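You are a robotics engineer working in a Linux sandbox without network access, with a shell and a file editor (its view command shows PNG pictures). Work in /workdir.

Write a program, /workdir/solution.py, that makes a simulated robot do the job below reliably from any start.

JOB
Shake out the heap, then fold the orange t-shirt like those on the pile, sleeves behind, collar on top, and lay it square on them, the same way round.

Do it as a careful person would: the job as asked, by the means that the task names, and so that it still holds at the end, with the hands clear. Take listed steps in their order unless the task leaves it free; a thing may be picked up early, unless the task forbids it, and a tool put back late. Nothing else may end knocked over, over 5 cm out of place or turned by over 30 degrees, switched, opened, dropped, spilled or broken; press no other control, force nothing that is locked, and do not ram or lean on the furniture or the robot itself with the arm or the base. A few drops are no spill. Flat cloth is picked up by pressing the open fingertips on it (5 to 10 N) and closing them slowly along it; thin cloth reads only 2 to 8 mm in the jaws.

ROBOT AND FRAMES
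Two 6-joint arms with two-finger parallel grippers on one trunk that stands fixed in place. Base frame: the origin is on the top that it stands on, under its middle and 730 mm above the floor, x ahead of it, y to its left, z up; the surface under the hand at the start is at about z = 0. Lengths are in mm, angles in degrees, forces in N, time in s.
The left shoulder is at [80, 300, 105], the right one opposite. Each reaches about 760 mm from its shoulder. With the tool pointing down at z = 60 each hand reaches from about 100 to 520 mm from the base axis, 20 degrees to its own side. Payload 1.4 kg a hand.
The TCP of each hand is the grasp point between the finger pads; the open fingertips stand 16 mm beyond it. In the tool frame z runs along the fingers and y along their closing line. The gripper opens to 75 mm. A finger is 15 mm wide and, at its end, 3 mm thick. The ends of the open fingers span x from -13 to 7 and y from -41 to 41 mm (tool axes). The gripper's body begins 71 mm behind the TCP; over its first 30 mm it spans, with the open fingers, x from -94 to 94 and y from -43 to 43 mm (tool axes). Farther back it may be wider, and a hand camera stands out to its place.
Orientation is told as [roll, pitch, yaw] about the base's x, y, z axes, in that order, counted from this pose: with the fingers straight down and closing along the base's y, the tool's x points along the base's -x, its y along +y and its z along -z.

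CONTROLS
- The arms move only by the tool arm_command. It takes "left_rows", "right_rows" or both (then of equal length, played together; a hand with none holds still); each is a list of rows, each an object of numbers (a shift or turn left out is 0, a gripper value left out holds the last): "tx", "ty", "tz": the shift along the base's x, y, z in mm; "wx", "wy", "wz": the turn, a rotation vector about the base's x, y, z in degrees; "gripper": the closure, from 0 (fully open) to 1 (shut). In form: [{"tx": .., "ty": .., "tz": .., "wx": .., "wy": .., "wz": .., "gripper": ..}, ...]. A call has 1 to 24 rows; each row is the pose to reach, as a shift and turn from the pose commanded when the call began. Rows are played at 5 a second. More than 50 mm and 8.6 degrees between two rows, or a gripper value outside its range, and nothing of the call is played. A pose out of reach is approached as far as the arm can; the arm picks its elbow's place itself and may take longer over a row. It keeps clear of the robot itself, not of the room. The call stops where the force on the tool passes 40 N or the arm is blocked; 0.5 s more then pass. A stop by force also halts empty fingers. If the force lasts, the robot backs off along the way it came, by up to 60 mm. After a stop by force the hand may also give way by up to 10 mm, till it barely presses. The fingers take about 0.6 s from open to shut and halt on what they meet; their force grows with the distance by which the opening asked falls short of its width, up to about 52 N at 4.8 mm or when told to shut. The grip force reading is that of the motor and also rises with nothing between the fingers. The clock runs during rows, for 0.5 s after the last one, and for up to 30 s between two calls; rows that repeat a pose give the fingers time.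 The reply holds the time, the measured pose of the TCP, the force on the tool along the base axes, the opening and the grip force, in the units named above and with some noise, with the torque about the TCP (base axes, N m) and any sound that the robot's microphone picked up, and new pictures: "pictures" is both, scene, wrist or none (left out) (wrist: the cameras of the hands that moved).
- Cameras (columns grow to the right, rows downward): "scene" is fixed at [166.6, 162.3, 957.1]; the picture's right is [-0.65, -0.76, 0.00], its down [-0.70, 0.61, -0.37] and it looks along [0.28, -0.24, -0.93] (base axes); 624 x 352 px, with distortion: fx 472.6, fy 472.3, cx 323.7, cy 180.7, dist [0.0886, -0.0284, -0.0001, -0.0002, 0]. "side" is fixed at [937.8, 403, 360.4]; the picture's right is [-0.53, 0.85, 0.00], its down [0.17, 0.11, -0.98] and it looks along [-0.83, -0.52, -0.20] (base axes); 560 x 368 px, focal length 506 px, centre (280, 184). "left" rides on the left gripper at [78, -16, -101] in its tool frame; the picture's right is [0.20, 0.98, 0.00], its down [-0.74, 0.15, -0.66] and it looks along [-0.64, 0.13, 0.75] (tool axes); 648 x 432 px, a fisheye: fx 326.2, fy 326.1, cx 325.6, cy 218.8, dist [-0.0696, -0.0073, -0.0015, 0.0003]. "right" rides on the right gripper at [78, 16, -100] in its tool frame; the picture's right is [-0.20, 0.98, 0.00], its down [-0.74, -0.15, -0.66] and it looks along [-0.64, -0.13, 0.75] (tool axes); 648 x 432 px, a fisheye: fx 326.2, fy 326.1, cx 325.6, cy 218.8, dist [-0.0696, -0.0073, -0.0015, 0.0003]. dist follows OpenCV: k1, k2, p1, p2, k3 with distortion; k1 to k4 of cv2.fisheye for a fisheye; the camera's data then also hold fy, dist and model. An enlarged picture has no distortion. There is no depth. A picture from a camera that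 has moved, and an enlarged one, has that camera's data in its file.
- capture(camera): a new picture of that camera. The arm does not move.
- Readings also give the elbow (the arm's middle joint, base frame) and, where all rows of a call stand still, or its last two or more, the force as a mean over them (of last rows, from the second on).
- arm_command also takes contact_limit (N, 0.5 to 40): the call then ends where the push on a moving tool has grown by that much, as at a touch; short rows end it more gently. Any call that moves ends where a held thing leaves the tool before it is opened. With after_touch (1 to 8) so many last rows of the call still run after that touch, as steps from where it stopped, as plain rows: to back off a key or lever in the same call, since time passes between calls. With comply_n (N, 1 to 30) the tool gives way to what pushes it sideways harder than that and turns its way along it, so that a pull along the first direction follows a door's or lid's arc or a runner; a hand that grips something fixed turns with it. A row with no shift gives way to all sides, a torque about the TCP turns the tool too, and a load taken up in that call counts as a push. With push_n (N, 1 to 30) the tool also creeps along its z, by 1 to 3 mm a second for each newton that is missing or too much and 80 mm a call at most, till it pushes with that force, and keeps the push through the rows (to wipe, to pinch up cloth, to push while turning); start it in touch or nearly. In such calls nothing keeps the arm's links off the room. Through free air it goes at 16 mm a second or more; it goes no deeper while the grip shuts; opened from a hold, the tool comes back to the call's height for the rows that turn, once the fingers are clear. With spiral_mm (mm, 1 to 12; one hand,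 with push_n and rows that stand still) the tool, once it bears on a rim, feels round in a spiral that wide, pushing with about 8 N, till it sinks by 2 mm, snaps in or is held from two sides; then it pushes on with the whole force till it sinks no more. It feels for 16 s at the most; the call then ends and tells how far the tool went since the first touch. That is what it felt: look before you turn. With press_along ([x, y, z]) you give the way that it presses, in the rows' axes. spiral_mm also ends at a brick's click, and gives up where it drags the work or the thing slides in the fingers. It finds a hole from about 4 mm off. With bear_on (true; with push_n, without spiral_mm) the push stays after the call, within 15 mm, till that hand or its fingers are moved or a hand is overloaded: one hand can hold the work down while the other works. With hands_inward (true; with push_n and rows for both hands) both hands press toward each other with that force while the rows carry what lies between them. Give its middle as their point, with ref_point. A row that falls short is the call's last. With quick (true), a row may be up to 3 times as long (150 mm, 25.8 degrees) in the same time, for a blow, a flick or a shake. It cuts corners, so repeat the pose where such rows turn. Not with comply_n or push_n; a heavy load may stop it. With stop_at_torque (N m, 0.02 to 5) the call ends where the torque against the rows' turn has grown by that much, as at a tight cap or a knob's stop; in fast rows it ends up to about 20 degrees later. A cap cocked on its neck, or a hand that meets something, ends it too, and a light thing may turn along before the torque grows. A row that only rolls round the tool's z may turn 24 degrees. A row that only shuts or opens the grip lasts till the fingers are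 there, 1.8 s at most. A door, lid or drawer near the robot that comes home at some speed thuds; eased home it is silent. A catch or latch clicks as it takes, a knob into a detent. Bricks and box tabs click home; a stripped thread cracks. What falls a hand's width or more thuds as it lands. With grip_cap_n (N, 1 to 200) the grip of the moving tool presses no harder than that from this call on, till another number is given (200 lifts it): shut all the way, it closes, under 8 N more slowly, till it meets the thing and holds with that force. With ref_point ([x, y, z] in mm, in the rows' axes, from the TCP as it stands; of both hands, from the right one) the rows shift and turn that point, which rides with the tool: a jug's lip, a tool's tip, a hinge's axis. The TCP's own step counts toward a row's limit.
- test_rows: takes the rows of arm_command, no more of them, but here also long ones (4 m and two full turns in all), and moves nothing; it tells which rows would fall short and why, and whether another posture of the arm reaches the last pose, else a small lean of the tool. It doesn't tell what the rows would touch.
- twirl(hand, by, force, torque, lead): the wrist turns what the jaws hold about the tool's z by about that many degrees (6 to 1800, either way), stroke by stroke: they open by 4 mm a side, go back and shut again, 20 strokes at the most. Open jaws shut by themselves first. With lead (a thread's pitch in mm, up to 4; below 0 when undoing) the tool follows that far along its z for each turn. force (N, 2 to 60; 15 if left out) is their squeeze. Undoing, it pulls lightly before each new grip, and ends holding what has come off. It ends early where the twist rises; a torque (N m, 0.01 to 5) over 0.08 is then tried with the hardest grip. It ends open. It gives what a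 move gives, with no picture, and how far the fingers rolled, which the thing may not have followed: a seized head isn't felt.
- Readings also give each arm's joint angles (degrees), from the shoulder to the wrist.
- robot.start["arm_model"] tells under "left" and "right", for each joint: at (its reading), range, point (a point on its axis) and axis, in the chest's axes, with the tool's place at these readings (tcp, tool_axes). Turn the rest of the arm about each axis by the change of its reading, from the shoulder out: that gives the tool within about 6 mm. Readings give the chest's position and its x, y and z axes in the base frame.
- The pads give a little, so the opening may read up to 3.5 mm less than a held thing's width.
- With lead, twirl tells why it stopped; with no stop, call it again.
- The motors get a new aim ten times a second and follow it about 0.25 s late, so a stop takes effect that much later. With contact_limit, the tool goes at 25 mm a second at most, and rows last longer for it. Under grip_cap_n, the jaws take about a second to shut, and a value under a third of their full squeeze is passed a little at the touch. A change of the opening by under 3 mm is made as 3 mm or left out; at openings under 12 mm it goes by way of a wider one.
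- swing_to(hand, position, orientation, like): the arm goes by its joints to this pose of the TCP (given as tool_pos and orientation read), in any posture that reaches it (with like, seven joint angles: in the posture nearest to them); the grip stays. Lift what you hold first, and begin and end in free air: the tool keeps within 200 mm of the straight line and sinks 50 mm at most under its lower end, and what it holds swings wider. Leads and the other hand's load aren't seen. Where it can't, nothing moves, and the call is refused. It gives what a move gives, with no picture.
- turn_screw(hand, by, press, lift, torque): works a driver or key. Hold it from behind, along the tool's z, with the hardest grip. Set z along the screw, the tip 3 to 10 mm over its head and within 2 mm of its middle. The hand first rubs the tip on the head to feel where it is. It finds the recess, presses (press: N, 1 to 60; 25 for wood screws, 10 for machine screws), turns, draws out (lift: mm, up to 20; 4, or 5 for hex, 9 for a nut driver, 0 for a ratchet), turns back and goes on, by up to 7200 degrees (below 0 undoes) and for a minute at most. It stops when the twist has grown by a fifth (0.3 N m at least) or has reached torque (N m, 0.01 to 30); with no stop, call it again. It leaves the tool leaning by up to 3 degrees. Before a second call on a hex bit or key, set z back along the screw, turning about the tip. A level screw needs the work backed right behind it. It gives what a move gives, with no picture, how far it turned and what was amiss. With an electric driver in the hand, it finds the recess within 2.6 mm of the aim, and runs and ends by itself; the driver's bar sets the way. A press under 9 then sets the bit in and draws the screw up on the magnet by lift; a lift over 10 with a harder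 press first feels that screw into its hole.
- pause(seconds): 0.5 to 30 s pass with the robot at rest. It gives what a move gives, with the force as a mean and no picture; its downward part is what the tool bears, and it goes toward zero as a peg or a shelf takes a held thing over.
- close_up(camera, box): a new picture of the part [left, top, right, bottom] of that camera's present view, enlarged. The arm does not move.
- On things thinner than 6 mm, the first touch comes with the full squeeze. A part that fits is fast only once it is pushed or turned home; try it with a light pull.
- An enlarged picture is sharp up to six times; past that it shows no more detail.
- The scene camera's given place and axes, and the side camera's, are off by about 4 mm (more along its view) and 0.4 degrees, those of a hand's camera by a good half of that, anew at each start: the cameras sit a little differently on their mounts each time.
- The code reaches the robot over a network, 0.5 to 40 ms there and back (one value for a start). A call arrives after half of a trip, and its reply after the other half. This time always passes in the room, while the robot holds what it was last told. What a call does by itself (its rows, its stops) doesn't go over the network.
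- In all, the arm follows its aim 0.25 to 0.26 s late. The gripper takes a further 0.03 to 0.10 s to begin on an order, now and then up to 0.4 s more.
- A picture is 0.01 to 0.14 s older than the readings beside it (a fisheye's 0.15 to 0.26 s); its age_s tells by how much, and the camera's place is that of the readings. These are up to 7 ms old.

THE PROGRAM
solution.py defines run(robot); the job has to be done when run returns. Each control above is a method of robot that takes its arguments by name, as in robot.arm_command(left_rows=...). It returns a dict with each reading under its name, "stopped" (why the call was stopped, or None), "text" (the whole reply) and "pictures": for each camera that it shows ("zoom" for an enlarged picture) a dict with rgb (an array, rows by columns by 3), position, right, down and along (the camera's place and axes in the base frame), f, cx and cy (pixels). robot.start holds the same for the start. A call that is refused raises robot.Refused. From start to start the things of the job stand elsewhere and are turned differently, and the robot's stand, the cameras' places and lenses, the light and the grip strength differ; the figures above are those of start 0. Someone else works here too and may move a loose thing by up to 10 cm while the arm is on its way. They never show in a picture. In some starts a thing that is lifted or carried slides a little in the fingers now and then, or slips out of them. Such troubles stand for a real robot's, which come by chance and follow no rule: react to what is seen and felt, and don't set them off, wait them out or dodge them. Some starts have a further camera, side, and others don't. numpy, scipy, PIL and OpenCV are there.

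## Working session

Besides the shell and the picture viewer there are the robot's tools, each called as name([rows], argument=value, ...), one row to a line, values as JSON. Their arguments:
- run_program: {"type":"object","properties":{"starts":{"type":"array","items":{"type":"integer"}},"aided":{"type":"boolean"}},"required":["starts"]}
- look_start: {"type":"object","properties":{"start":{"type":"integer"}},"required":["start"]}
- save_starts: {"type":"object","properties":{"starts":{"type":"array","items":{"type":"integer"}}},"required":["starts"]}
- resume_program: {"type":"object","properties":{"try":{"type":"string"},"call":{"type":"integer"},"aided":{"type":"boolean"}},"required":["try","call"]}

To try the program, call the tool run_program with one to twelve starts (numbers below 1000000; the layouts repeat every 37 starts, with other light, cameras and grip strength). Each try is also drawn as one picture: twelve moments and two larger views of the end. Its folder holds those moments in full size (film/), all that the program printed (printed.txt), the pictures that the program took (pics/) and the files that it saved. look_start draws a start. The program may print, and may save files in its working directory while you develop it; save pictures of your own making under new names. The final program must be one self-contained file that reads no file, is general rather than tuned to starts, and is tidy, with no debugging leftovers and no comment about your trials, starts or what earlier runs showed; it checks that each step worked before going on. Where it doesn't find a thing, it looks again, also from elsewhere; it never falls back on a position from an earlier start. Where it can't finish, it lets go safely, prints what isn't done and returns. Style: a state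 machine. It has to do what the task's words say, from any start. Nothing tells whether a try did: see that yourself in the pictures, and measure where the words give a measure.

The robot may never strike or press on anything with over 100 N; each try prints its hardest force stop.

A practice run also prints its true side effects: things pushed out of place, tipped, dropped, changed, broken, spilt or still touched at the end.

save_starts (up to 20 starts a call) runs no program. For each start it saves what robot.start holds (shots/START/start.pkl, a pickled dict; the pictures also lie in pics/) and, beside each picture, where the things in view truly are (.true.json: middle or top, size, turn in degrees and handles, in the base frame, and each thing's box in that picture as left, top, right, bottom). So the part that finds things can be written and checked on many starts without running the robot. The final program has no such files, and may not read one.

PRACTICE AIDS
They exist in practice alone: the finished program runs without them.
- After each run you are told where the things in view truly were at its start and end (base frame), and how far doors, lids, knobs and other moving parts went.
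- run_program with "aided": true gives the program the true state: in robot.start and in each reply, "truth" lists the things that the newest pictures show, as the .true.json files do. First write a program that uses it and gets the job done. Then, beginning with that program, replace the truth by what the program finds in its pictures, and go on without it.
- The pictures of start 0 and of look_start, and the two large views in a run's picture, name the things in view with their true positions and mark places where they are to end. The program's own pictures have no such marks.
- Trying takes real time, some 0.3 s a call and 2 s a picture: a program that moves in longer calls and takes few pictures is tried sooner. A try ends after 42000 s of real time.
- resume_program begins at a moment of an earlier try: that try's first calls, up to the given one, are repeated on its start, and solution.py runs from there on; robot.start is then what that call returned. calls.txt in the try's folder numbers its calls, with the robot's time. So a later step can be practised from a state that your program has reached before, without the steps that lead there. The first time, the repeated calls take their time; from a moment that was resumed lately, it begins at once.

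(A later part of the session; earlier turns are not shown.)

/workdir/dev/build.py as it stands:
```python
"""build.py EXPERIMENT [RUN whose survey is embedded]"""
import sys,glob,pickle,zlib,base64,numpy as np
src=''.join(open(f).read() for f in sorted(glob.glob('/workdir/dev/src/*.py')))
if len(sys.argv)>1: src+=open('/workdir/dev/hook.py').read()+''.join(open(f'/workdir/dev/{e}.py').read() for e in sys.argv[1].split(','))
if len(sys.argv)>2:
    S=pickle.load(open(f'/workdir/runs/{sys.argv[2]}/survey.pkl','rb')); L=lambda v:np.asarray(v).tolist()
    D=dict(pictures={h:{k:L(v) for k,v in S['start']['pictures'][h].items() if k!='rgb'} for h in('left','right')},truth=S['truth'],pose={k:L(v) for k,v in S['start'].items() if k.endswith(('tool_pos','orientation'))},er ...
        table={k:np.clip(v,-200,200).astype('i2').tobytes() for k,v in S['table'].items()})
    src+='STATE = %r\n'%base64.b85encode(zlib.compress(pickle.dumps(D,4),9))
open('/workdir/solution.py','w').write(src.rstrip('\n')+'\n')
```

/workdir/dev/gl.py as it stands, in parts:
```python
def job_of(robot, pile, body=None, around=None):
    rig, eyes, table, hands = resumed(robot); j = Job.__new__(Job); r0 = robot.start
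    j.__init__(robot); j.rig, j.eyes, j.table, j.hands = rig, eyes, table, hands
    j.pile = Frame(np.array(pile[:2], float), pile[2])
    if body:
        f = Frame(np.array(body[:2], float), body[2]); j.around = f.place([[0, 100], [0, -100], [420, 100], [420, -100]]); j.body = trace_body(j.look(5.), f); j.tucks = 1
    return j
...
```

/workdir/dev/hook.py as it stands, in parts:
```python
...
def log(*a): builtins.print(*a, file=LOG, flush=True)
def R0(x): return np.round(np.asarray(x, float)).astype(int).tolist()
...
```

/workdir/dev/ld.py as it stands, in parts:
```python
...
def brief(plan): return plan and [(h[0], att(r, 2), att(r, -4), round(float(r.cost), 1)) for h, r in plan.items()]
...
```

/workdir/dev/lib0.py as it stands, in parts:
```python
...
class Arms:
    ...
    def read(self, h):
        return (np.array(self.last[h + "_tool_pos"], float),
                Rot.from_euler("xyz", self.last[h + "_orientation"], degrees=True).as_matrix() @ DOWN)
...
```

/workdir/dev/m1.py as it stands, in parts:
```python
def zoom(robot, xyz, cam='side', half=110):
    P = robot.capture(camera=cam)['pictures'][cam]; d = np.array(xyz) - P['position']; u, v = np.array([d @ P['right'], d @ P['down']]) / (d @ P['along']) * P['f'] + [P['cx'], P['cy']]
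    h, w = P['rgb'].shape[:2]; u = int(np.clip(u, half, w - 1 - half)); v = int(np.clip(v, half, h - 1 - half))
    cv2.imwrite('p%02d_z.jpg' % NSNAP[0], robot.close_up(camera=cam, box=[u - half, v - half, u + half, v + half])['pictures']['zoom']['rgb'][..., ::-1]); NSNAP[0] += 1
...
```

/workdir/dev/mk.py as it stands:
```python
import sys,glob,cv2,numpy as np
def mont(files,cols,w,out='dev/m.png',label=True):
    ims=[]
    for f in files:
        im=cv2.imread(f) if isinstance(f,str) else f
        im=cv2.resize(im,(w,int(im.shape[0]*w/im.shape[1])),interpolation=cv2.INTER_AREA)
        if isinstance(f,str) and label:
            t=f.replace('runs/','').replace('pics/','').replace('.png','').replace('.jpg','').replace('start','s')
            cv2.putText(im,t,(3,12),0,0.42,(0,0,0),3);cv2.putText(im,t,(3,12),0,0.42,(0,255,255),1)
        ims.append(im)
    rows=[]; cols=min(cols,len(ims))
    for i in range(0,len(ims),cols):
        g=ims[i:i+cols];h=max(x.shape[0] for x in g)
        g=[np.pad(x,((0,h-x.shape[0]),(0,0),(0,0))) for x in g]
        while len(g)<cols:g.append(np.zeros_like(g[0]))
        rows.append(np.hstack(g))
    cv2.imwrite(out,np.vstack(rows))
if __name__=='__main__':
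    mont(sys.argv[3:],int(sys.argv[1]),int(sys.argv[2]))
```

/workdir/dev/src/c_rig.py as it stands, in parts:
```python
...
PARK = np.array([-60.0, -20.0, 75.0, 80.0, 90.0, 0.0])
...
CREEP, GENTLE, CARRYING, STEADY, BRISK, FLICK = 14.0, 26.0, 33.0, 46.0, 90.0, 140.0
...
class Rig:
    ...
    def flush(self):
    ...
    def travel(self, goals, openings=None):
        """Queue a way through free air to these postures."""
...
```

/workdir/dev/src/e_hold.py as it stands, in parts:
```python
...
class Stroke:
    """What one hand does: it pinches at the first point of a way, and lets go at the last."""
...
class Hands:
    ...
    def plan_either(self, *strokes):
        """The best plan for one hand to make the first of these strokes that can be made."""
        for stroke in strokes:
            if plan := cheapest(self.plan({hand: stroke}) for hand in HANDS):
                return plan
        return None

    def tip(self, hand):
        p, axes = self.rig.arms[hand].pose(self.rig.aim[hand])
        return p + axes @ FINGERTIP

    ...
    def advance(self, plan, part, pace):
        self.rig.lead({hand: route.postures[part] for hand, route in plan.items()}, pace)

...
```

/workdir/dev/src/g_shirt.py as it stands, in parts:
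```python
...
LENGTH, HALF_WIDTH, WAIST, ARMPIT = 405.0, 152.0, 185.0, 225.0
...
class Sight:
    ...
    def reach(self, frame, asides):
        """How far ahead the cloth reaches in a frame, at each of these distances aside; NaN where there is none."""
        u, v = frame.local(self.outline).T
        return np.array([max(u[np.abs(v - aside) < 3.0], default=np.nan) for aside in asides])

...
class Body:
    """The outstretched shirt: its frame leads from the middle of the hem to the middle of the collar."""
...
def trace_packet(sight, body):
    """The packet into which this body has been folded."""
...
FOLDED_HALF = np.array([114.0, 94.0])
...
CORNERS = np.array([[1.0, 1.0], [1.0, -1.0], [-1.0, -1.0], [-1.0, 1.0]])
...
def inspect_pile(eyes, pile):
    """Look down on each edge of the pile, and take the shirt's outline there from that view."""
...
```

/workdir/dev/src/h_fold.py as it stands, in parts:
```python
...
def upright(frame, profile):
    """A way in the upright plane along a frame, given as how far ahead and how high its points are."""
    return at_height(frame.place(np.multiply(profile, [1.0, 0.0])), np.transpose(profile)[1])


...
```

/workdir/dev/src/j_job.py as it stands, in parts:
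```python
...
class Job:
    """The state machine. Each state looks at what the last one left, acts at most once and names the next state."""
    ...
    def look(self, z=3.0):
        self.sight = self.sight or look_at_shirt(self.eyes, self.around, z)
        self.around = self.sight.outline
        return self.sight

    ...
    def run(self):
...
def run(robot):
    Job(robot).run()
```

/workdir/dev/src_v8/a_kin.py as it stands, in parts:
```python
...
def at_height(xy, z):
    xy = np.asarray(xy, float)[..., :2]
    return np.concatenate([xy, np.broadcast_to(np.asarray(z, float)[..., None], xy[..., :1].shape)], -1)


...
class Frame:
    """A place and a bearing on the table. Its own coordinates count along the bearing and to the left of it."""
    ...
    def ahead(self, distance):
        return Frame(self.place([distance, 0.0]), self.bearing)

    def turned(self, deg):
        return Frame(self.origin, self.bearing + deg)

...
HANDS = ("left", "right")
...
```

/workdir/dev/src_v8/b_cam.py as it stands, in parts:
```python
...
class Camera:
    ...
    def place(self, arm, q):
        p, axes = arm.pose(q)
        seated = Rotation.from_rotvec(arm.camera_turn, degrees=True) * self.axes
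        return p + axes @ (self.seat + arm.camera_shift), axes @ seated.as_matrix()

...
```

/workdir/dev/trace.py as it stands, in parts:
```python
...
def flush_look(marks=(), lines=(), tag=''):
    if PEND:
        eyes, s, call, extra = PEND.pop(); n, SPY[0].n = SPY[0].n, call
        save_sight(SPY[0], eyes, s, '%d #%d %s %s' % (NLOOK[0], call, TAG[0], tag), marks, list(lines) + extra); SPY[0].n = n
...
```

run_program(starts=[78,80,91,99,104,106,84,81,92,77,96,76], aided=true)

```text
start 78: the program ran to its end; ended at 924 s after 594 calls; force stops 0; side effects: none; picture: runs/066_start78/film.png
truly, at the start (base frame, mm): orange t-shirt middle [255.0, 156.0, 32.0], its own corners (two of the hem, then the upper outer ends) [[212.0, 168.0, 2.0], [274.0, 172.0, 1.0], [353.0, 175.0, 1.0], [231.0, 95.0, 1.0]], the middle of its top edge [286.0, 172.0, 51.0], 19% lying open; small wash basket middle [625.0, -77.0, 33.0], turned 165.0 degrees
truly, at the end (base frame, mm): orange t-shirt middle [-117.0, 254.0, 69.0], its own corners (two of the hem, then the upper outer ends) [[-135.0, 257.0, 55.0], [-69.0, 137.0, 64.0], [-103.0, 252.0, 85.0], [-132.0, 246.0, 55.0]], the middle of its top edge [-134.0, 187.0, 79.0], 23% lying open; folded blue t-shirt middle [-117.0, 259.0, 39.0], turned -178.0 degrees; folded white t-shirt middle [-126.0, 260.0, 18.0], turned 179.0 degrees; linen board middle [-122.0, 260.0, 4.0], turned -179.0 degrees

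start 80: the program ran to its end; ended at 437 s after 254 calls; force stops 0; side effects: none; picture: runs/066_start80/film.png
truly, at the start (base frame, mm): orange t-shirt middle [189.0, -123.0, 31.0], its own corners (two of the hem, then the upper outer ends) [[122.0, -125.0, 2.0], [177.0, -120.0, 2.0], [223.0, -217.0, 1.0], [133.0, -47.0, 1.0]], the middle of its top edge [292.0, -132.0, 2.0], 21% lying open; small wash basket middle [439.0, 245.0, 33.0], turned -86.0 degrees; folded blue t-shirt middle [125.0, -533.0, 39.0], turned -98.0 degrees; folded white t-shirt middle [122.0, -546.0, 18.0], turned -101.0 degrees; linen board middle [123.0, -537.0, 4.0], turned -99.0 degrees
truly, at the end (base frame, mm): orange t-shirt middle [136.0, -536.0, 70.0], its own corners (two of the hem, then the upper outer ends) [[155.0, -520.0, 61.0], [123.0, -570.0, 99.0], [176.0, -601.0, 51.0], [139.0, -536.0, 70.0]], the middle of its top edge [207.0, -565.0, 63.0], 24% lying open; folded blue t-shirt middle [125.0, -533.0, 39.0], turned -98.0 degrees; folded white t-shirt middle [122.0, -546.0, 18.0], turned -101.0 degrees; linen board middle [123.0, -537.0, 4.0], turned -99.0 degrees

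start 91: the program ran to its end; ended at 418 s after 245 calls; force stops 0; side effects: none; picture: runs/066_start91/film.png
truly, at the start (base frame, mm): orange t-shirt middle [201.0, -147.0, 31.0], its own corners (two of the hem, then the upper outer ends) [[267.0, -138.0, 2.0], [212.0, -148.0, 2.0], [157.0, -56.0, 1.0], [264.0, -216.0, 1.0]], the middle of its top edge [97.0, -148.0, 2.0], 21% lying open; small wash basket middle [420.0, 282.0, 33.0], turned -89.0 degrees; folded blue t-shirt middle [200.0, -555.0, 39.0], turned -91.0 degrees; folded white t-shirt middle [198.0, -569.0, 18.0], turned -94.0 degrees; linen board middle [198.0, -560.0, 4.0], turned -93.0 degrees
truly, at the end (base frame, mm): orange t-shirt middle [207.0, -541.0, 68.0], its own corners (two of the hem, then the upper outer ends) [[189.0, -397.0, 2.0], [314.0, -473.0, 60.0], [203.0, -571.0, 68.0], [189.0, -529.0, 65.0]], the middle of its top edge [275.0, -562.0, 79.0], 24% lying open; folded blue t-shirt middle [200.0, -555.0, 39.0], turned -91.0 degrees; folded white t-shirt middle [198.0, -569.0, 18.0], turned -94.0 degrees; linen board middle [198.0, -560.0, 4.0], turned -93.0 degrees

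start 99: the program ran to its end; ended at 364 s after 222 calls; force stops 0; side effects: none; picture: runs/066_start99/film.png
truly, at the start (base frame, mm): orange t-shirt middle [205.0, 390.0, 32.0], its own corners (two of the hem, then the upper outer ends) [[163.0, 374.0, 2.0], [211.0, 414.0, 1.0], [272.0, 464.0, 1.0], [223.0, 327.0, 1.0]], the middle of its top edge [220.0, 422.0, 51.0], 19% lying open; small wash basket middle [635.0, 477.0, 33.0], turned -143.0 degrees
truly, at the end (base frame, mm): orange t-shirt middle [-151.0, 176.0, 73.0], its own corners (two of the hem, then the upper outer ends) [[-107.0, 133.0, 57.0], [-108.0, 139.0, 66.0], [-116.0, 184.0, 72.0], [-132.0, 230.0, 83.0]], the middle of its top edge [-87.0, 128.0, 52.0], 20% lying open; folded blue t-shirt middle [-149.0, 181.0, 39.0], turned -123.0 degrees; folded white t-shirt middle [-151.0, 176.0, 18.0], turned -126.0 degrees; linen board middle [-152.0, 177.0, 4.0], turned -125.0 degrees

start 104: the program ran to its end; ended at 418 s after 241 calls; force stops 0; side effects: none; picture: runs/066_start104/film.png
truly, at the start (base frame, mm): orange t-shirt middle [202.0, 360.0, 32.0], its own corners (two of the hem, then the upper outer ends) [[161.0, 342.0, 2.0], [207.0, 384.0, 1.0], [266.0, 436.0, 1.0], [222.0, 297.0, 1.0]], the middle of its top edge [216.0, 392.0, 51.0], 19% lying open; small wash basket middle [621.0, 464.0, 33.0], turned -152.0 degrees
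truly, at the end (base frame, mm): orange t-shirt middle [-185.0, 160.0, 74.0], its own corners (two of the hem, then the upper outer ends) [[-166.0, 125.0, 51.0], [-192.0, 122.0, 62.0], [-174.0, 125.0, 62.0], [-136.0, 220.0, 51.0]], the middle of its top edge [-139.0, 105.0, 55.0], 19% lying open

start 106: the program ran to its end; ended at 422 s after 245 calls; force stops 0; side effects: none; picture: runs/066_start106/film.png
truly, at the start (base frame, mm): orange t-shirt middle [226.0, 146.0, 32.0], its own corners (two of the hem, then the upper outer ends) [[251.0, 109.0, 2.0], [201.0, 147.0, 1.0], [140.0, 196.0, 1.0], [284.0, 177.0, 1.0]], the middle of its top edge [192.0, 154.0, 51.0], 20% lying open; small wash basket middle [344.0, -269.0, 33.0], turned 146.0 degrees
truly, at the end (base frame, mm): orange t-shirt middle [-76.0, 512.0, 76.0], its own corners (two of the hem, then the upper outer ends) [[-110.0, 488.0, 68.0], [-115.0, 513.0, 69.0], [-32.0, 486.0, 75.0], [-93.0, 488.0, 66.0]], the middle of its top edge [-127.0, 425.0, 51.0], 20% lying open; folded blue t-shirt middle [-63.0, 477.0, 39.0], turned 147.0 degrees; folded white t-shirt middle [-68.0, 478.0, 18.0], turned 145.0 degrees; linen board middle [-67.0, 480.0, 4.0], turned 146.0 degrees; small wash basket middle [344.0, -269.0, 33.0], turned 146.0 degrees

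start 84: the program ran to its end; ended at 389 s after 240 calls; force stops 1, the hardest at 40 N; side effects: none; picture: runs/066_start84/film.png
truly, at the start (base frame, mm): orange t-shirt middle [420.0, -312.0, 31.0], its own corners (two of the hem, then the upper outer ends) [[487.0, -319.0, 2.0], [431.0, -316.0, 2.0], [398.0, -214.0, 1.0], [466.0, -394.0, 1.0]], the middle of its top edge [319.0, -290.0, 2.0], 21% lying open; folded blue t-shirt middle [520.0, 101.0, 39.0], turned 93.0 degrees; folded white t-shirt middle [519.0, 104.0, 18.0], turned 90.0 degrees; linen board middle [521.0, 106.0, 4.0], turned 92.0 degrees
truly, at the end (base frame, mm): orange t-shirt middle [480.0, 122.0, 62.0], its own corners (two of the hem, then the upper outer ends) [[335.0, 103.0, 10.0], [521.0, 162.0, 61.0], [471.0, 125.0, 57.0], [459.0, 60.0, 60.0]], the middle of its top edge [410.0, 96.0, 71.0], 26% lying open; folded blue t-shirt middle [520.0, 101.0, 39.0], turned 93.0 degrees; folded white t-shirt middle [519.0, 104.0, 18.0], turned 90.0 degrees; linen board middle [521.0, 106.0, 4.0], turned 92.0 degrees
Looking again, because a hand is empty.
Looking again, because a move ended early: stopped in row 21 (left hand): the force on the tool passed its limit at 40 N (the readings are from after the stop); the commanded pose is now the measured one.

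start 81: the program ran to its end; ended at 667 s after 361 calls; force stops 0; side effects: none; picture: runs/066_start81/film.png
truly, at the start (base frame, mm): orange t-shirt middle [300.0, -231.0, 32.0], its own corners (two of the hem, then the upper outer ends) [[285.0, -273.0, 2.0], [286.0, -210.0, 1.0], [289.0, -132.0, 1.0], [360.0, -259.0, 1.0]], the middle of its top edge [287.0, -198.0, 51.0], 20% lying open; folded blue t-shirt middle [372.0, 154.0, 39.0], turned 90.0 degrees; folded white t-shirt middle [371.0, 161.0, 18.0], turned 88.0 degrees; linen board middle [373.0, 159.0, 4.0], turned 89.0 degrees; clogged disc pack middle [298.0, -375.0, -181.0], turned 87.0 degrees; soap mould base middle [255.0, 256.0, -153.0], turned 87.0 degrees; filter spares board middle [298.0, -375.0, -191.0], turned 87.0 degrees; cross divider middle [363.0, -84.0, -159.0], turned 87.0 degrees; cross divider middle [329.0, -83.0, -159.0], turned 87.0 degrees; grooved mould side middle [217.0, -488.0, -167.0], turned 177.0 degrees; long divider middle [245.0, 47.0, -168.0], turned 177.0 degrees; grooved mould side middle [214.0, -543.0, -167.0], turned 177.0 degrees; mould divider board middle [241.0, -28.0, -189.0], turned 87.0 degrees
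truly, at the end (base frame, mm): orange t-shirt middle [396.0, 139.0, 70.0], its own corners (two of the hem, then the upper outer ends) [[425.0, 132.0, 60.0], [307.0, 118.0, 52.0], [338.0, 227.0, 50.0], [384.0, 55.0, 62.0]], the middle of its top edge [397.0, 139.0, 75.0], 22% lying open
Looking again, because a hand is empty.
Looking again, because a move ended early: out of reach.

start 92: the program ran to its end; ended at 427 s after 253 calls; force stops 0; side effects: none; picture: runs/066_start92/film.png
truly, at the start (base frame, mm): orange t-shirt middle [285.0, -219.0, 32.0], its own corners (two of the hem, then the upper outer ends) [[269.0, -261.0, 2.0], [271.0, -199.0, 1.0], [274.0, -120.0, 1.0], [344.0, -248.0, 1.0]], the middle of its top edge [272.0, -187.0, 51.0], 20% lying open; folded blue t-shirt middle [334.0, 204.0, 39.0], turned 99.0 degrees; folded white t-shirt middle [332.0, 206.0, 18.0], turned 97.0 degrees; linen board middle [335.0, 209.0, 4.0], turned 98.0 degrees
truly, at the end (base frame, mm): orange t-shirt middle [368.0, 217.0, 65.0], its own corners (two of the hem, then the upper outer ends) [[304.0, 163.0, 68.0], [291.0, 246.0, 56.0], [304.0, 223.0, 81.0], [339.0, 221.0, 54.0]], the middle of its top edge [384.0, 219.0, 74.0], 22% lying open; folded blue t-shirt middle [334.0, 204.0, 39.0], turned 99.0 degrees; folded white t-shirt middle [332.0, 206.0, 18.0], turned 97.0 degrees; linen board middle [335.0, 209.0, 4.0], turned 98.0 degrees; small wash basket middle [45.0, -571.0, 33.0], turned 99.0 degrees

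start 77: the program ran to its end; ended at 366 s after 221 calls; force stops 0; side effects: none; picture: runs/066_start77/film.png
truly, at the start (base frame, mm): orange t-shirt middle [431.0, -262.0, 32.0], its own corners (two of the hem, then the upper outer ends) [[418.0, -305.0, 2.0], [417.0, -242.0, 1.0], [417.0, -164.0, 1.0], [492.0, -288.0, 1.0]], the middle of its top edge [417.0, -230.0, 51.0], 20% lying open; folded blue t-shirt middle [471.0, 174.0, 39.0], turned 65.0 degrees; folded white t-shirt middle [477.0, 176.0, 18.0], turned 62.0 degrees; linen board middle [474.0, 178.0, 4.0], turned 64.0 degrees; small wash basket middle [138.0, -620.0, 33.0], turned 79.0 degrees
truly, at the end (base frame, mm): orange t-shirt middle [490.0, 164.0, 67.0], its own corners (two of the hem, then the upper outer ends) [[435.0, 154.0, 55.0], [441.0, 211.0, 55.0], [433.0, 202.0, 69.0], [437.0, 191.0, 56.0]], the middle of its top edge [470.0, 150.0, 75.0], 23% lying open; folded blue t-shirt middle [471.0, 174.0, 39.0], turned 65.0 degrees; small wash basket middle [138.0, -620.0, 33.0], turned 79.0 degrees; folded white t-shirt middle [477.0, 176.0, 18.0], turned 62.0 degrees; linen board middle [474.0, 178.0, 4.0], turned 64.0 degrees

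start 96: the program ran to its end; ended at 635 s after 333 calls; force stops 0; side effects: none; picture: runs/066_start96/film.png
truly, at the start (base frame, mm): orange t-shirt middle [323.0, -270.0, 32.0], its own corners (two of the hem, then the upper outer ends) [[337.0, -228.0, 2.0], [337.0, -291.0, 1.0], [334.0, -369.0, 1.0], [263.0, -242.0, 1.0]], the middle of its top edge [336.0, -302.0, 51.0], 19% lying open; folded blue t-shirt middle [405.0, 89.0, 39.0], turned 59.0 degrees; folded white t-shirt middle [412.0, 91.0, 18.0], turned 56.0 degrees; linen board middle [409.0, 93.0, 4.0], turned 57.0 degrees
truly, at the end (base frame, mm): orange t-shirt middle [388.0, -263.0, 6.0], its own corners (two of the hem, then the upper outer ends) [[198.0, -419.0, 17.0], [169.0, -151.0, 25.0], [490.0, -66.0, 5.0], [541.0, -376.0, 9.0]], the middle of its top edge [583.0, -239.0, 2.0], 86% lying open; small wash basket middle [85.0, -675.0, 33.0], turned 91.0 degrees; folded blue t-shirt middle [404.0, 89.0, 39.0], turned 58.0 degrees; folded white t-shirt middle [411.0, 91.0, 18.0], turned 56.0 degrees; linen board middle [408.0, 93.0, 4.0], turned 57.0 degrees

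start 76: the program ran to its end; ended at 425 s after 251 calls; force stops 0; side effects: none; picture: runs/066_start76/film.png
truly, at the start (base frame, mm): orange t-shirt middle [344.0, -222.0, 32.0], its own corners (two of the hem, then the upper outer ends) [[360.0, -180.0, 2.0], [357.0, -243.0, 1.0], [352.0, -321.0, 1.0], [285.0, -192.0, 1.0]], the middle of its top edge [356.0, -255.0, 51.0], 19% lying open; folded blue t-shirt middle [410.0, 173.0, 39.0], turned 110.0 degrees; folded white t-shirt middle [408.0, 182.0, 18.0], turned 107.0 degrees; linen board middle [409.0, 178.0, 4.0], turned 109.0 degrees; small wash basket middle [99.0, -576.0, 33.0], turned 94.0 degrees
truly, at the end (base frame, mm): orange t-shirt middle [425.0, 187.0, 65.0], its own corners (two of the hem, then the upper outer ends) [[357.0, 148.0, 61.0], [348.0, 190.0, 61.0], [393.0, 169.0, 66.0], [377.0, 181.0, 57.0]], the middle of its top edge [415.0, 207.0, 74.0], 23% lying open; folded blue t-shirt middle [410.0, 173.0, 39.0], turned 110.0 degrees; folded white t-shirt middle [408.0, 182.0, 18.0], turned 107.0 degrees; linen board middle [409.0, 178.0, 4.0], turned 109.0 degrees
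```

```bash
cd /workdir; cat > dev/fin.py <<'E'
"""fin.py RUNNO [starts]: strip, packet and landing of each try"""
import sys,glob,re,os
fs=[]
for d in sorted(glob.glob(f'runs/{sys.argv[1]}*'),key=lambda d:int(re.search(r'start(\d+)',d)[1])):
    s=re.search(r'start(\d+)',d)[1]
    if sys.argv[2:] and s not in sys.argv[2:]: continue
    t=open(d+'/log.txt').read(); L=[l for l in t.split('\n')]
    i=max([k for k,l in enumerate(L) if 'fold_sides -> FOLD_IN_HALF' in l],default=None)
    print('==',s,int(s)%37)
    if i is None: continue
    for l in L[i:]:
        if l.startswith(('BODY','PINCH','PACKET','OVER','STATE','SETB','PILE')): print('  ',l[:150])
    fs+=sorted(glob.glob(d+'/v*.jpg'))[-3:]
os.system('python3 dev/mk.py 6 300 '+' '.join(fs))
E
python3 dev/fin.py 066
```

```text
== 76 2
   STATE fold_sides -> FOLD_IN_HALF call 215 t 359 real 1739 cpu 0.3
   BODY [187, -255] 12 len 410 k 1.8 [82, 88, 89, 87, 83, 76, 77] [82, 86, 92, 91, 91, 89, 85]
   PINCH [('r', (15, 20, 0), (15, 10, 0), 1.6), ('l', (0, -40, 0), (0, -10, -15), 4.7)]
   STATE fold_in_half -> STACK call 220 t 376 real 1918 cpu 0.5
   PACKET [368, -217] 194.9 [189, 190, 225] fill 0.91
   PILE [409, 172] 20.6 ('truth at', [1, 1], -0.6)
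   PINCH [('l', (0, -20, 0), (0, -10, 0), 7.6), ('r', (0, -10, 0), (0, -10, 0), 0.4)]
   STATE stack -> SQUARE_UP call 239 t 410 real 2221 cpu 1.3
   OVERHANG far,left,near,right [3, 18, -44, -1] b [1, 4, 1, 5] skew -2 fill 0.87 collar 23 5.7 flaw 1.76 True 108.0
== 77 3
   STATE fold_sides -> FOLD_IN_HALF call 187 t 305 real 1410 cpu 0.3
   BODY [231, -335] 31 len 413 k 1.7 [82, 87, 87, 87, 87, 84, 85] [81, 84, 87, 89, 87, 82, 81]
   PINCH [('r', (0, 30, 0), (0, 0, 0), 3.0), ('l', (0, -40, 0), (0, -10, -30), 6.3)]
   STATE fold_in_half -> STACK call 192 t 321 real 1610 cpu 0.7
   PACKET [385, -246] 206.8 [186, 190, 235] fill 0.93
   PILE [472, 172] -24.5 ('truth at', [-2, 1], -0.5)
   PINCH [('l', (0, -10, 0), (0, -10, -15), 10.9), ('r', (0, -20, 0), (0, -10, 0), 4.4)]
   STATE stack -> SQUARE_UP call 210 t 356 real 1966 cpu 1.3
   OVERHANG far,left,near,right [10, 8, -41, 5] b [5, 5, 6, 2] skew 5 fill 0.83 collar 3 4.8 flaw 1.66 True 106.0
== 78 4
   STATE fold_sides -> FOLD_IN_HALF call 556 t 846 real 3434 cpu 0.3
   BODY [158, 262] -20 len 398 k 2.2 [77, 84, 90, 93, 94, 90, 86] [77, 82, 85, 87, 85, 83, 79]
   PINCH [('l', (-15, 10, 0), (-15, 0, 15), 4.0), ('r', (0, -30, 0), (0, -10, 15), 3.6)]
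   STATE fold_in_half -> STACK call 561 t 863 real 3535 cpu 0.9
   PACKET [327, 204] 162.9 [239, 196, 239] fill 0.92
   PILE [-118, 262] 92.3 ('truth at', [-3, 0], -0.3)
   PINCH [('l', (0, -20, 0), (0, 0, -30), 15.9)]
   STATE stack -> SQUARE_UP call 583 t 910 real 3972 cpu 3.2
   OVERHANG far,left,near,right [-38, 11, 29, 2] b [20, 5, 11, 3] skew 2 fill 0.73 collar 25 5.1 flaw 1.52 True 107.0
== 80 6
   STATE fold_sides -> FOLD_IN_HALF call 216 t 359 real 1731 cpu 0.3
   BODY [206, -311] 31 len 390 k 3.5 [82, 85, 89, 91, 95, 96, 108] [83, 84, 86, 86, 85, 85, 85]
   PINCH [('r', (15, 10, 0), (15, 10, 0), 1.8), ('l', (0, -30, 0), (0, -10, -15), 4.4)]
   STATE fold_in_half -> STACK call 222 t 379 real 1891 cpu 0.6
   PACKET [345, -223] 205.6 [199, 200, 226] fill 0.85
   PILE [121, -528] 172.3 ('truth at', [-4, 5], -0.3)
   PINCH [('r', (0, -10, 0), (0, -20, 0), 8.3)]
   STATE stack -> SQUARE_UP call 244 t 428 real 2240 cpu 3.4
   OVERHANG far,left,near,right [-25, 3, 21, 8] b [5, 4, 4, 18] skew 1 fill 0.74 collar 4 8.2 flaw 1.29 True 107.0
== 81 7
   STATE fold_sides -> FOLD_IN_HALF call 318 t 582 real 2838 cpu 0.3
   BODY [160, -275] 11 len 369 k 2.5 [80, 71, 73, 78, 88, 96, 95] [77, 86, 95, 97, 93, 95, 94]
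   PINCH [('l', (0, -40, 0), (0, -10, -15), 6.1), ('r', (-15, -10, 0), (-15, 10, 15), 3.7)]
   STATE fold_in_half -> STACK call 323 t 599 real 2950 cpu 0.7
   PACKET [282, -256] 187.5 [182, 203, 246] fill 0.88
   PILE [372, 156] 1.2 ('truth at', [0, -2], -1.2)
   PINCH [('l', (0, 0, 0), (0, 0, 0), 0.0), ('r', (0, 10, 0), (0, 10, 0), 12.3)]
   SETBACK stack a move ended early: out of reach
   PACKET [504, 162] 185.1 [207, 233, 207] fill 0.76
   STATE stack -> SHAKE_OUT call 361 t 666 real 3431 cpu 0.3
== 84 10
   STATE fold_sides -> FOLD_IN_HALF call 180 t 279 real 1117 cpu 0.3
   BODY [263, -432] 40 len 399 k 3.8 [78, 82, 82, 85, 83, 78, 87] [79, 77, 76, 73, 83, 93, 92]
   PINCH [('l', (-30, -40, 0), (-30, -30, -45), 13.0), ('r', (0, 20, 0), (0, 0, 0), 2.8)]
   STATE fold_in_half -> STACK call 185 t 297 real 1277 cpu 0.8
   PACKET [405, -326] 219.3 [226, 198, 226] fill 0.91
   PILE [517, 101] 4.3 ('truth at', [3, 0], -1.3)
   PINCH [('l', (0, -20, 0), (45, 20, 0), 93.5), ('r', (0, -20, -15), (0, -20, -30), 17.7)]
   SETBACK stack a move ended early: stopped in row 21 (left hand): the force on the tool passed its limit at 40 N (the readings are from after the stop)
   PACKET [408, -333] 220.9 [223, 204, 225] fill 0.89
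   PILE [516, 101] 4.1 ('truth at', [4, -1], -1.1)
   PINCH [('r', (0, -30, -15), (0, -30, -30), 25.9), ('l', (0, -20, 0), (45, 20, 0), 109.8)]
   STATE stack -> SQUARE_UP call 227 t 374 real 1953 cpu 4.0
   OVERHANG far,left,near,right [-76, 39, 55, 11] b [4, 6, 15, 2] skew 1 fill 0.68 collar -48 3.4 flaw 3.04 False 100.0
== 91 17
   STATE fold_sides -> FOLD_IN_HALF call 206 t 340 real 1485 cpu 0.2
   BODY [212, -240] 23 len 397 k 2.7 [86, 90, 94, 91, 88, 83, 81] [86, 84, 79, 81, 82, 83, 83]
   PINCH [('l', (-15, -30, 0), (-15, -10, -15), 3.4), ('r', (15, 10, 0), (15, 0, 0), 1.2)]
   STATE fold_in_half -> STACK call 211 t 357 real 1698 cpu 0.6
   PACKET [373, -164] 205.2 [180, 190, 219] fill 0.92
   PILE [196, -553] 178.5 ('truth at', [-4, 2], 0.5)
   PINCH [('r', (0, -20, 0), (0, -20, 15), 5.7)]
   STATE stack -> SQUARE_UP call 234 t 407 real 2095 cpu 3.4
   OVERHANG far,left,near,right [-34, -6, 26, 53] b [6, 8, 9, 22] skew 1 fill 0.63 collar 33 5.8 flaw 2.13 False 106.0
== 92 18
   STATE fold_sides -> FOLD_IN_HALF call 217 t 363 real 1931 cpu 0.3
   BODY [131, -214] 9 len 401 k 3.0 [85, 85, 85, 85, 82, 85, 89] [84, 83, 86, 85, 88, 88, 88]
   PINCH [('l', (-15, -40, 0), (-15, -30, 0), 7.1), ('r', (0, -10, 0), (0, 0, 15), 3.9)]
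   STATE fold_in_half -> STACK call 222 t 379 real 2074 cpu 1.0
   PACKET [300, -208] 181.2 [180, 195, 233] fill 0.90
   PILE [337, 206] 10.3 ('truth at', [-4, -1], -1.3)
   PINCH [('l', (0, -10, 0), (0, -10, 0), 1.7), ('r', (0, 10, -15), (0, 10, 0), 20.1)]
   STATE stack -> SQUARE_UP call 243 t 419 real 2382 cpu 1.6
   OVERHANG far,left,near,right [17, 14, -65, 5] b [2, 3, 7, 6] skew -2 fill 0.86 collar -6 4.9 flaw 2.61 True 112.0
== 96 22
== 99 25
   STATE fold_sides -> FOLD_IN_HALF call 183 t 288 real 1380 cpu 0.3
   BODY [181, 269] -35 len 416 k 2.9 [78, 87, 92, 96, 95, 94, 91] [78, 85, 90, 91, 90, 85, 92]
   PINCH [('r', (15, -20, 0), (15, -10, 15), 2.9), ('l', (-15, 10, 0), (-15, 0, 0), 1.4)]
   STATE fold_in_half -> STACK call 188 t 303 real 1524 cpu 0.8
   PACKET [347, 157] 144.0 [203, 192, 216] fill 0.92
   PILE [-155, 181] 148.0 ('truth at', [-6, -3], -1.0)
   PINCH [('l', (0, -20, 0), (0, -20, 0), 3.4)]
   STATE stack -> SQUARE_UP call 212 t 355 real 2028 cpu 4.1
   OVERHANG far,left,near,right [-39, 10, -10, -7] b [8, 2, 12, 3] skew -2 fill 0.78 collar 15 2.4 flaw 1.97 True 107.0
== 104 30
   STATE fold_sides -> FOLD_IN_HALF call 203 t 338 real 1704 cpu 0.3
   BODY [189, 257] -43 len 414 k 1.9 [81, 87, 88, 89, 86, 84, 79] [81, 91, 95, 95, 94, 93, 91]
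   PINCH [('l', (-15, 20, 0), (0, 0, 0), 3.9), ('r', (0, -20, 0), (0, 0, 15), 1.9)]
   STATE fold_in_half -> STACK call 208 t 353 real 1827 cpu 0.9
   PACKET [320, 124] 139.2 [229, 194, 229] fill 0.92
   PILE [-173, 158] 139.4 ('truth at', [-2, -4], -1.4)
   PINCH [('l', (0, -20, 0), (0, -20, 0), 5.7)]
   STATE stack -> SQUARE_UP call 230 t 405 real 2327 cpu 9.5
   OVERHANG far,left,near,right [-26, 7, -26, -1] b [8, 2, 3, 17] skew 3 fill 0.61 collar 41 6.4 flaw 2.08 False 126.0
== 106 32
   STATE fold_sides -> FOLD_IN_HALF call 210 t 352 real 1716 cpu 0.3
   BODY [120, 2] 25 len 413 k 4.2 [80, 81, 81, 95, 95, 93, 86] [79, 84, 93, 93, 91, 88, 83]
   PINCH [('r', (0, -40, 0), (0, -20, 15), 6.5), ('l', (15, 0, 0), (15, 0, -15), 1.1)]
   STATE fold_in_half -> STACK call 215 t 368 real 1860 cpu 0.6
   PACKET [281, 81] 206.8 [195, 194, 234] fill 0.88
   PILE [-66, 476] 57.9 ('truth at', [3, -2], -0.9)
   PINCH [('l', (0, -20, 0), (15, 20, -15), 17.4)]
   STATE stack -> SQUARE_UP call 235 t 410 real 2269 cpu 2.9
   OVERHANG far,left,near,right [-13, 24, -18, -31] b [13, 9, 7, 2] skew 0 fill 0.75 collar -18 5.0 flaw 1.27 True 117.0
```

View /workdir/dev/m.png

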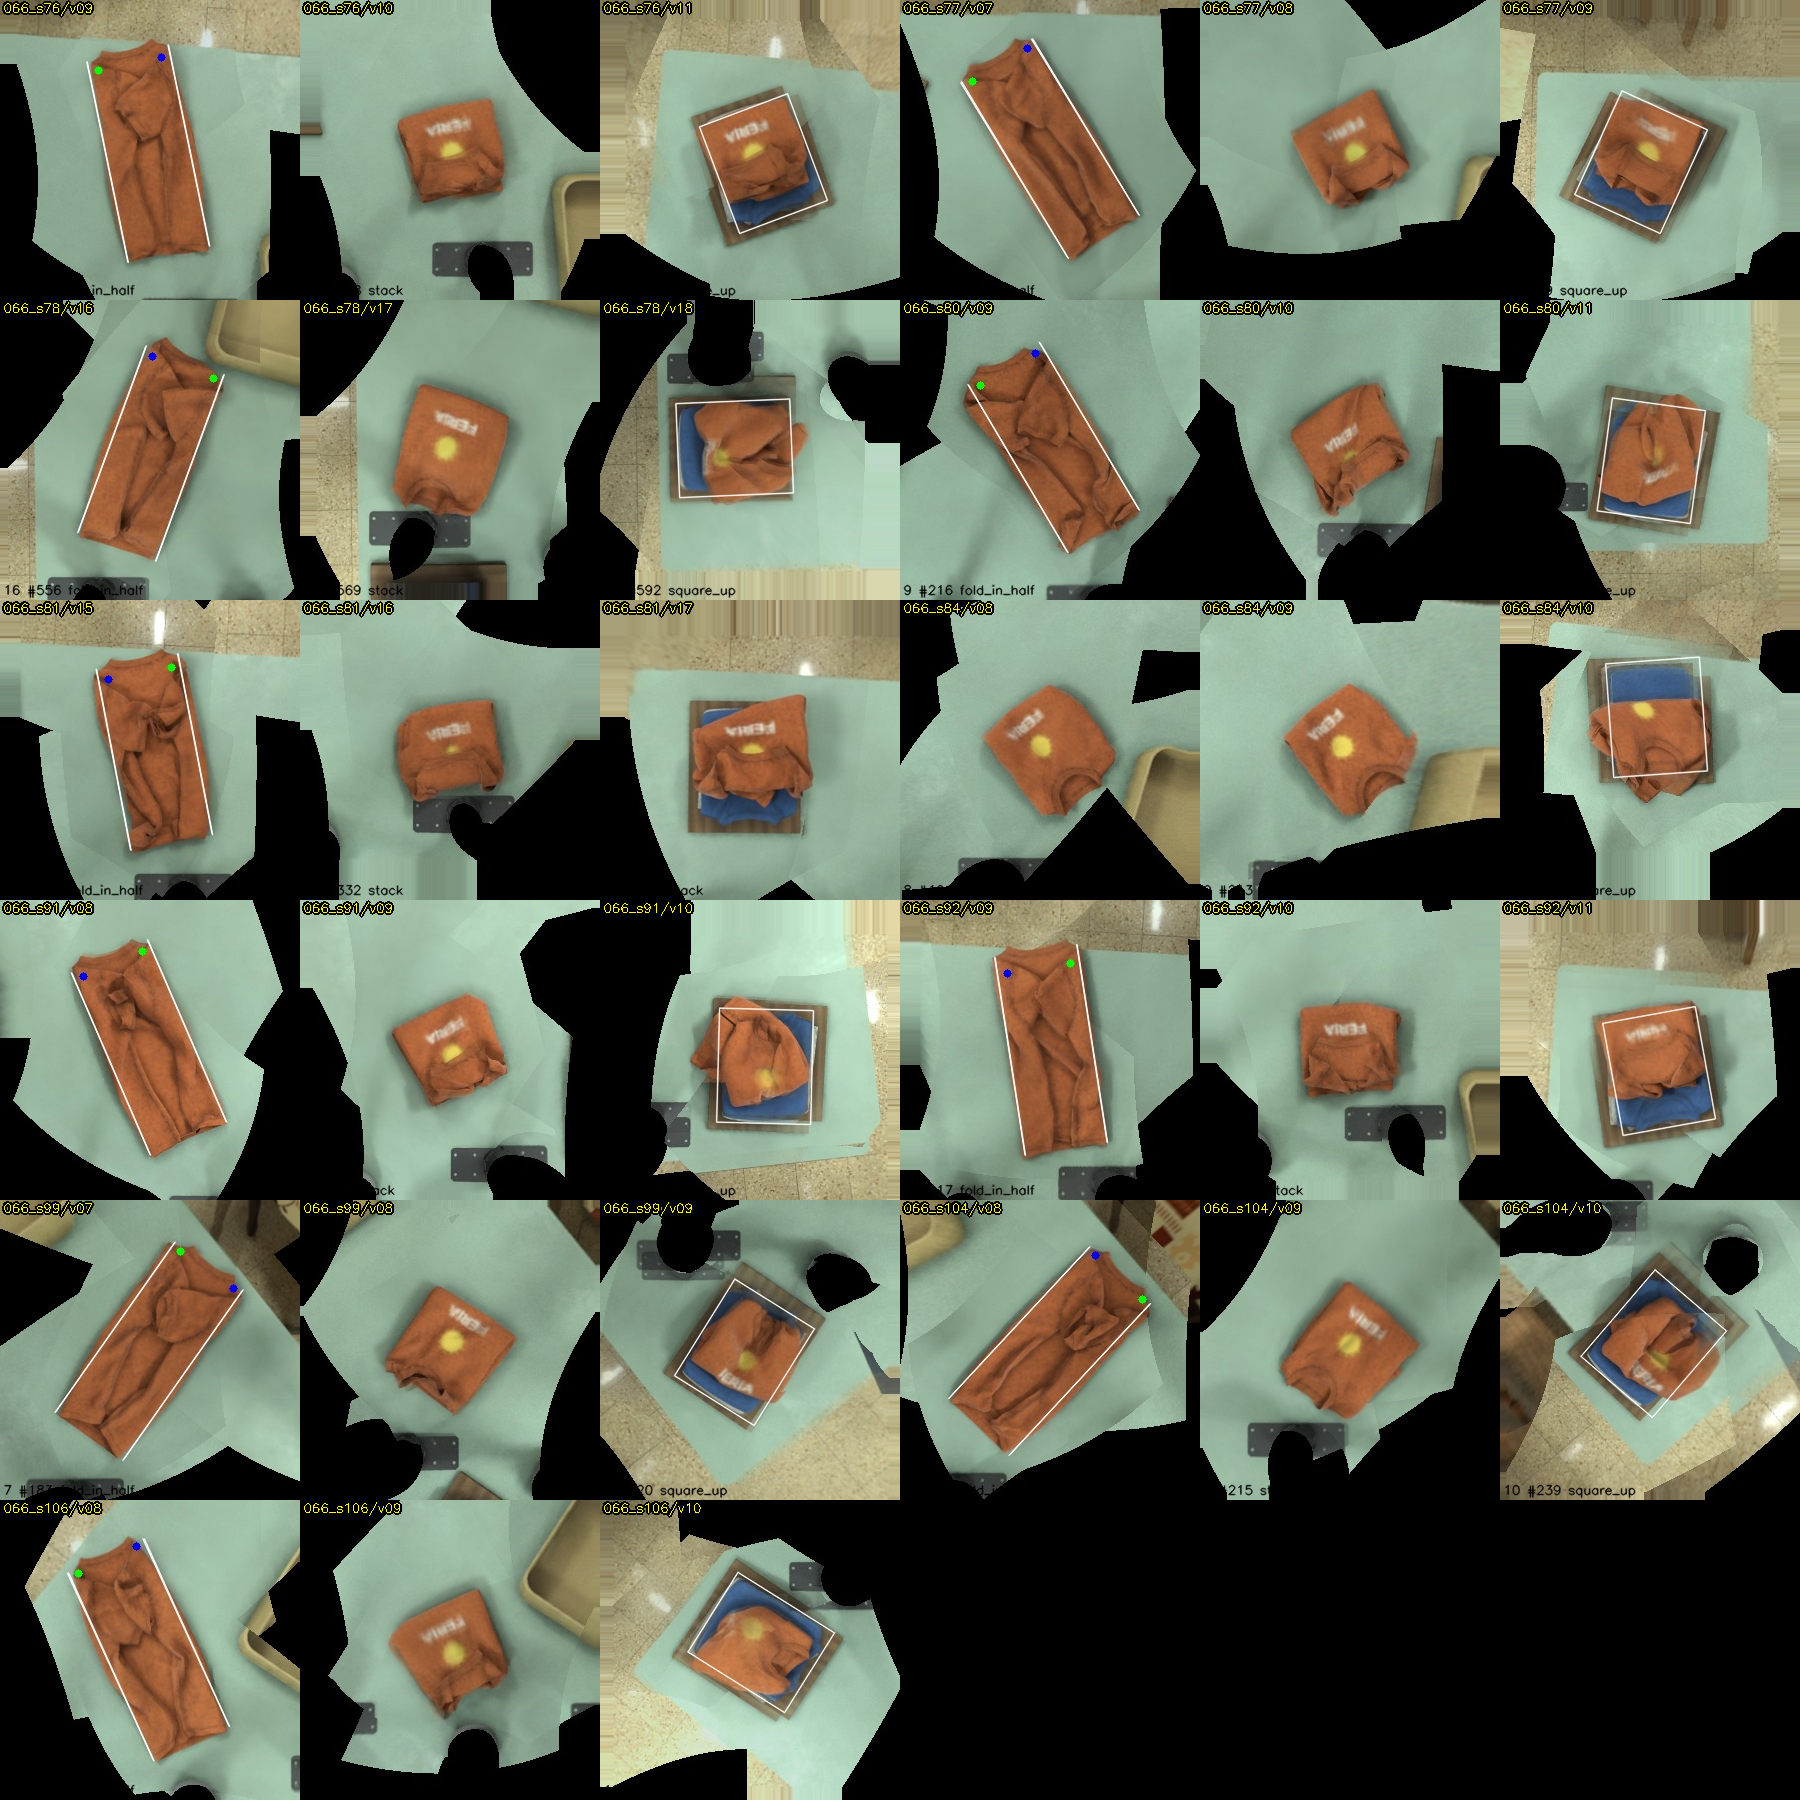

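```bash
cd /workdir && cat > dev/m0.py <<'E'

def packet_of(j, f):
    j.around = f.ahead(100).place(CORNERS * FOLDED_HALF); j.sight = None
    return trace_packet(j.look(10.0), j.body or Body(None, f.ahead(WAIST).turned(180.), LENGTH, 0.))
def widths(k):
    f = k.pile; us = np.array([80, 40, 0, -40, -70]); log('NOTE sides', R0(k.sight.reach(f.turned(90), -us)), R0(k.sight.reach(f.turned(-90), us)))
def check(robot, j):
    k = inspect_pile(j.eyes, j.pile); widths(k); zoom(robot, at_height(j.pile.origin, 60.)); return k
def brush(robot, j, plan, cuts=(4, 5)):
    H = j.hands; log('BRUSH', brief(plan)); flush_look(); j.sight = None; at = lambda: np.mean([H.tip(h) for h in plan], 0)
    H.rig.travel({**dict.fromkeys(HANDS, PARK), **{h: r.postures[0] for h, r in plan.items()}}, {h: r.stroke.opening for h, r in plan.items()}); H.advance(plan, slice(1, 3), GENTLE)
    for a, b in zip((3, *cuts), (*cuts, -3)):
        H.advance(plan, slice(a, b), CREEP); H.rig.flush(); zoom(robot, at())
    H.advance(plan, slice(-3, None), GENTLE); H.rig.flush()
E
cat > dev/m2.py <<'E'

def main(robot):
    if robot.start['time_s'] < 1: return Job(robot).run()
    j = job_of(robot, (474, 202, -23)); f = Frame(np.array([381., -203.]), 213.5)
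    plan = j.hands.plan_either(Stroke(upright(f, [[85, 14], [130, 14], [175, 18], [215, 40]]), f.bearing + 90, 15., bank=-20., opening=75.))
    brush(robot, j, plan); packet_of(j, f)
E
python3 dev/build.py m0,trace,gl,x1,m1,m2 045_start13; grep -B3 -A3 -E "out of reach" runs/066_start81/log.txt | cut -c1-420; grep -B2 -A1 STOPPED runs/066_start84/log.txt | cut -c1-300;  grep -Ev "^  #|^LOOK" runs/066_start96/log.txt | cut -c1-150
```

```text
  #343 t=634.7 (+0.7, 1 rows, real 3215) l [172, -199, 31] F[-1, 2, 1] w4.3 r [179, -334, 31] F[-1, 2, 7] w9.4  
  #344 t=640.1 (+5.4, 24 rows, real 3290) l [297, 186, 184] F[0, -4, -1] w4.3 r [298, 31, 192] F[0, 1, -2] w9.0  
  #345 t=643.4 (+3.3, 14 rows, real 3341) l [383, 232, 75] F[-2, -1, 2] w4.3 r [388, 81, 89] F[-4, -2, 0] w9.0  
  #346 t=644.8 (+1.4, 7 rows, real 3359) l [384, 238, 74] F[-2, 0, -1] w28.4 r [387, 84, 91] F[0, 0, 1] w32.8  ODD ["right hand out of reach, approached as far as the arm can: row 1 (row 1: the arm can't take that pose from this posture; short by 0.0 mm and 3.0 degrees)"]
SETBACK stack a move ended early: out of reach
  #348 t=647.1 (+1.3, 3 rows, real 3387) l [386, 233, 73] F[-1, -1, 1] w4.3 r [394, 83, 89] F[-4, 0, 0] w8.6  
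  #349 t=649.8 (+2.7, 8 rows, real 3412) l [384, 237, 145] F[-1, 0, 0] w0.0 r [392, 70, 145] F[-1, -1, 0] w0.0  
  #350 t=652.1 (+2.3, 9 rows, real 3419) l [179, 508, 335] F[-1, -1, -2] w0.0 r [191, -521, 327] F[0, 0, 1] w0.0  
PINCH [('l', (0, -20, 0), (45, 20, 0), 93.5), ('r', (0, -20, -15), (0, -20, -30), 17.7)]
  #198 t=315.1 (+5.3, 10 rows, real 1306) l [340, -217, 170] F[-3, 3, -1] w66.0 r [295, -510, 206] F[2, 0, 2] w65.8  
  #199 t=319.7 (+4.6, 24 rows, real 1337) l [248, -350, 48] F[0, 0, 0] w34.8 r [340, -485, 25] F[-1, 2, 0] w34.1 STOPPED stopped in row 21 (left hand): the force on the tool passed its limit at 40 N (the readings are from after the stop); the commanded pose is now the measured one ODD ['stopped in r
SETBACK stack a move ended early: stopped in row 21 (left hand): the force on the tool passed its limit at 40 N (the readings are from after the stop); the commanded pose is now the measured one
PILE [407, 88] -29.5 ('truth at', [-2, -1], -1.5)
STATE survey -> SHAKE_OUT call 80 t 86 real 85 cpu 4.2
PINCH [('l', (-60, -30, 0), (-45, -20, 0), 14.4), ('r', (-15, -10, 0), (-15, 0, 0), 6.0)]
LAYDOWN span 320 [250, -320, 10] run 438 pull 4 True
PINCH [('l', (60, -30, 0), (60, 0, -15), 11.7), ('r', (-15, 0, 0), (-15, 0, 0), 4.9)]
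LAYDOWN span 397 [250, -320, 10] run 438 pull 13 True
PINCH [('r', (15, -30, 0), (15, 0, 0), 7.4), ('l', (0, 10, 0), (0, 0, -15), 5.4)]
LAYDOWN span 450 [220, -280, 10] run 450 pull 11 True
PINCH [('l', (45, -20, 0), (45, 0, -15), 9.0), ('r', (-15, 0, 0), (-15, 0, 0), 4.9)]
LAYDOWN span 471 [250, -320, 10] run 434 pull 11 True
PINCH [('l', (15, 10, 0), (15, -10, -15), 7.1), ('r', (-15, 0, 0), (-30, 10, 0), 6.7)]
LAYDOWN span 358 [250, -320, 10] run 438 pull 11 True
PINCH [('l', (0, -10, 0), (0, -10, -15), 5.6), ('r', (0, 0, 0), (0, 0, 0), 4.8)]
LAYDOWN span 475 [240, -310, 10] run 439 pull 7 True
PINCH [('l', (15, 0, 0), (15, -10, -15), 5.6), ('r', (0, 0, 0), (0, 0, 0), 4.9)]
LAYDOWN span 327 [250, -320, 10] run 438 pull 9 True
PINCH [('l', (30, 20, 0), (30, 0, -15), 8.7), ('r', (0, -10, 0), (0, 0, 0), 5.9)]
LAYDOWN span 499 [250, -320, 10] run 438 pull 9 True
PINCH [('l', (15, 10, 0), (15, -10, -15), 6.0), ('r', (0, 0, 0), (0, 0, 0), 5.2)]
LAYDOWN span 391 [250, -320, 10] run 438 pull 10 True
PINCH [('l', (0, -10, 0), (0, -10, 0), 5.6), ('r', (0, 0, 0), (0, 0, 0), 4.8)]
LAYDOWN span 515 [230, -300, 10] run 445 pull 13 True
PINCH [('l', (15, 0, 0), (15, -10, -15), 5.2), ('r', (0, 0, 0), (0, 0, 0), 5.2)]
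LAYDOWN span 430 [250, -320, 10] run 434 pull 11 True
BODY [495, -155] -146 len 314 k 3.5 [140, 150, 153, 158, 160, 192, 230] [142, 149, 156, 155, 155, 156, 159]
PINCH [('l', (0, -10, 0), (0, -10, -15), 7.5), ('r', (0, -10, 0), (0, -10, 0), 5.0)]
LAYDOWN span 283 [210, -320, 10] run 450 pull 5 True
BODY [162, -323] 7 len 413 k 3.0 [151, 151, 151, 152, 153, 211, 221] [120, 162, 157, 152, 145, 163, 123]
PINCH [('l', (0, -30, 0), (0, -10, -15), 8.6), ('r', (15, 0, 0), (15, -10, 0), 5.0)]
LAYDOWN span 283 [210, -320, 10] run 450 pull 7 True
BODY [168, -317] 6 len 413 k 1.5 [151, 151, 153, 156, 160, 227, 218] [138, 163, 163, 160, 156, 168, 183]
PINCH [('l', (0, -30, 0), (0, -10, -15), 8.0), ('r', (0, -20, 0), (0, -10, 0), 5.1)]
LAYDOWN span 283 [210, -320, 10] run 450 pull 6 True
BODY [178, -327] 11 len 413 k 1.8 [156, 152, 153, 156, 158, 189, 185] [155, 161, 161, 159, 158, 170, 180]
PINCH [('l', (0, -30, 0), (0, -20, 0), 7.4), ('r', (0, -20, 0), (0, 0, 0), 4.4)]
LAYDOWN span 283 [200, -280, 10] run 450 pull 2 True
HALT slow
```

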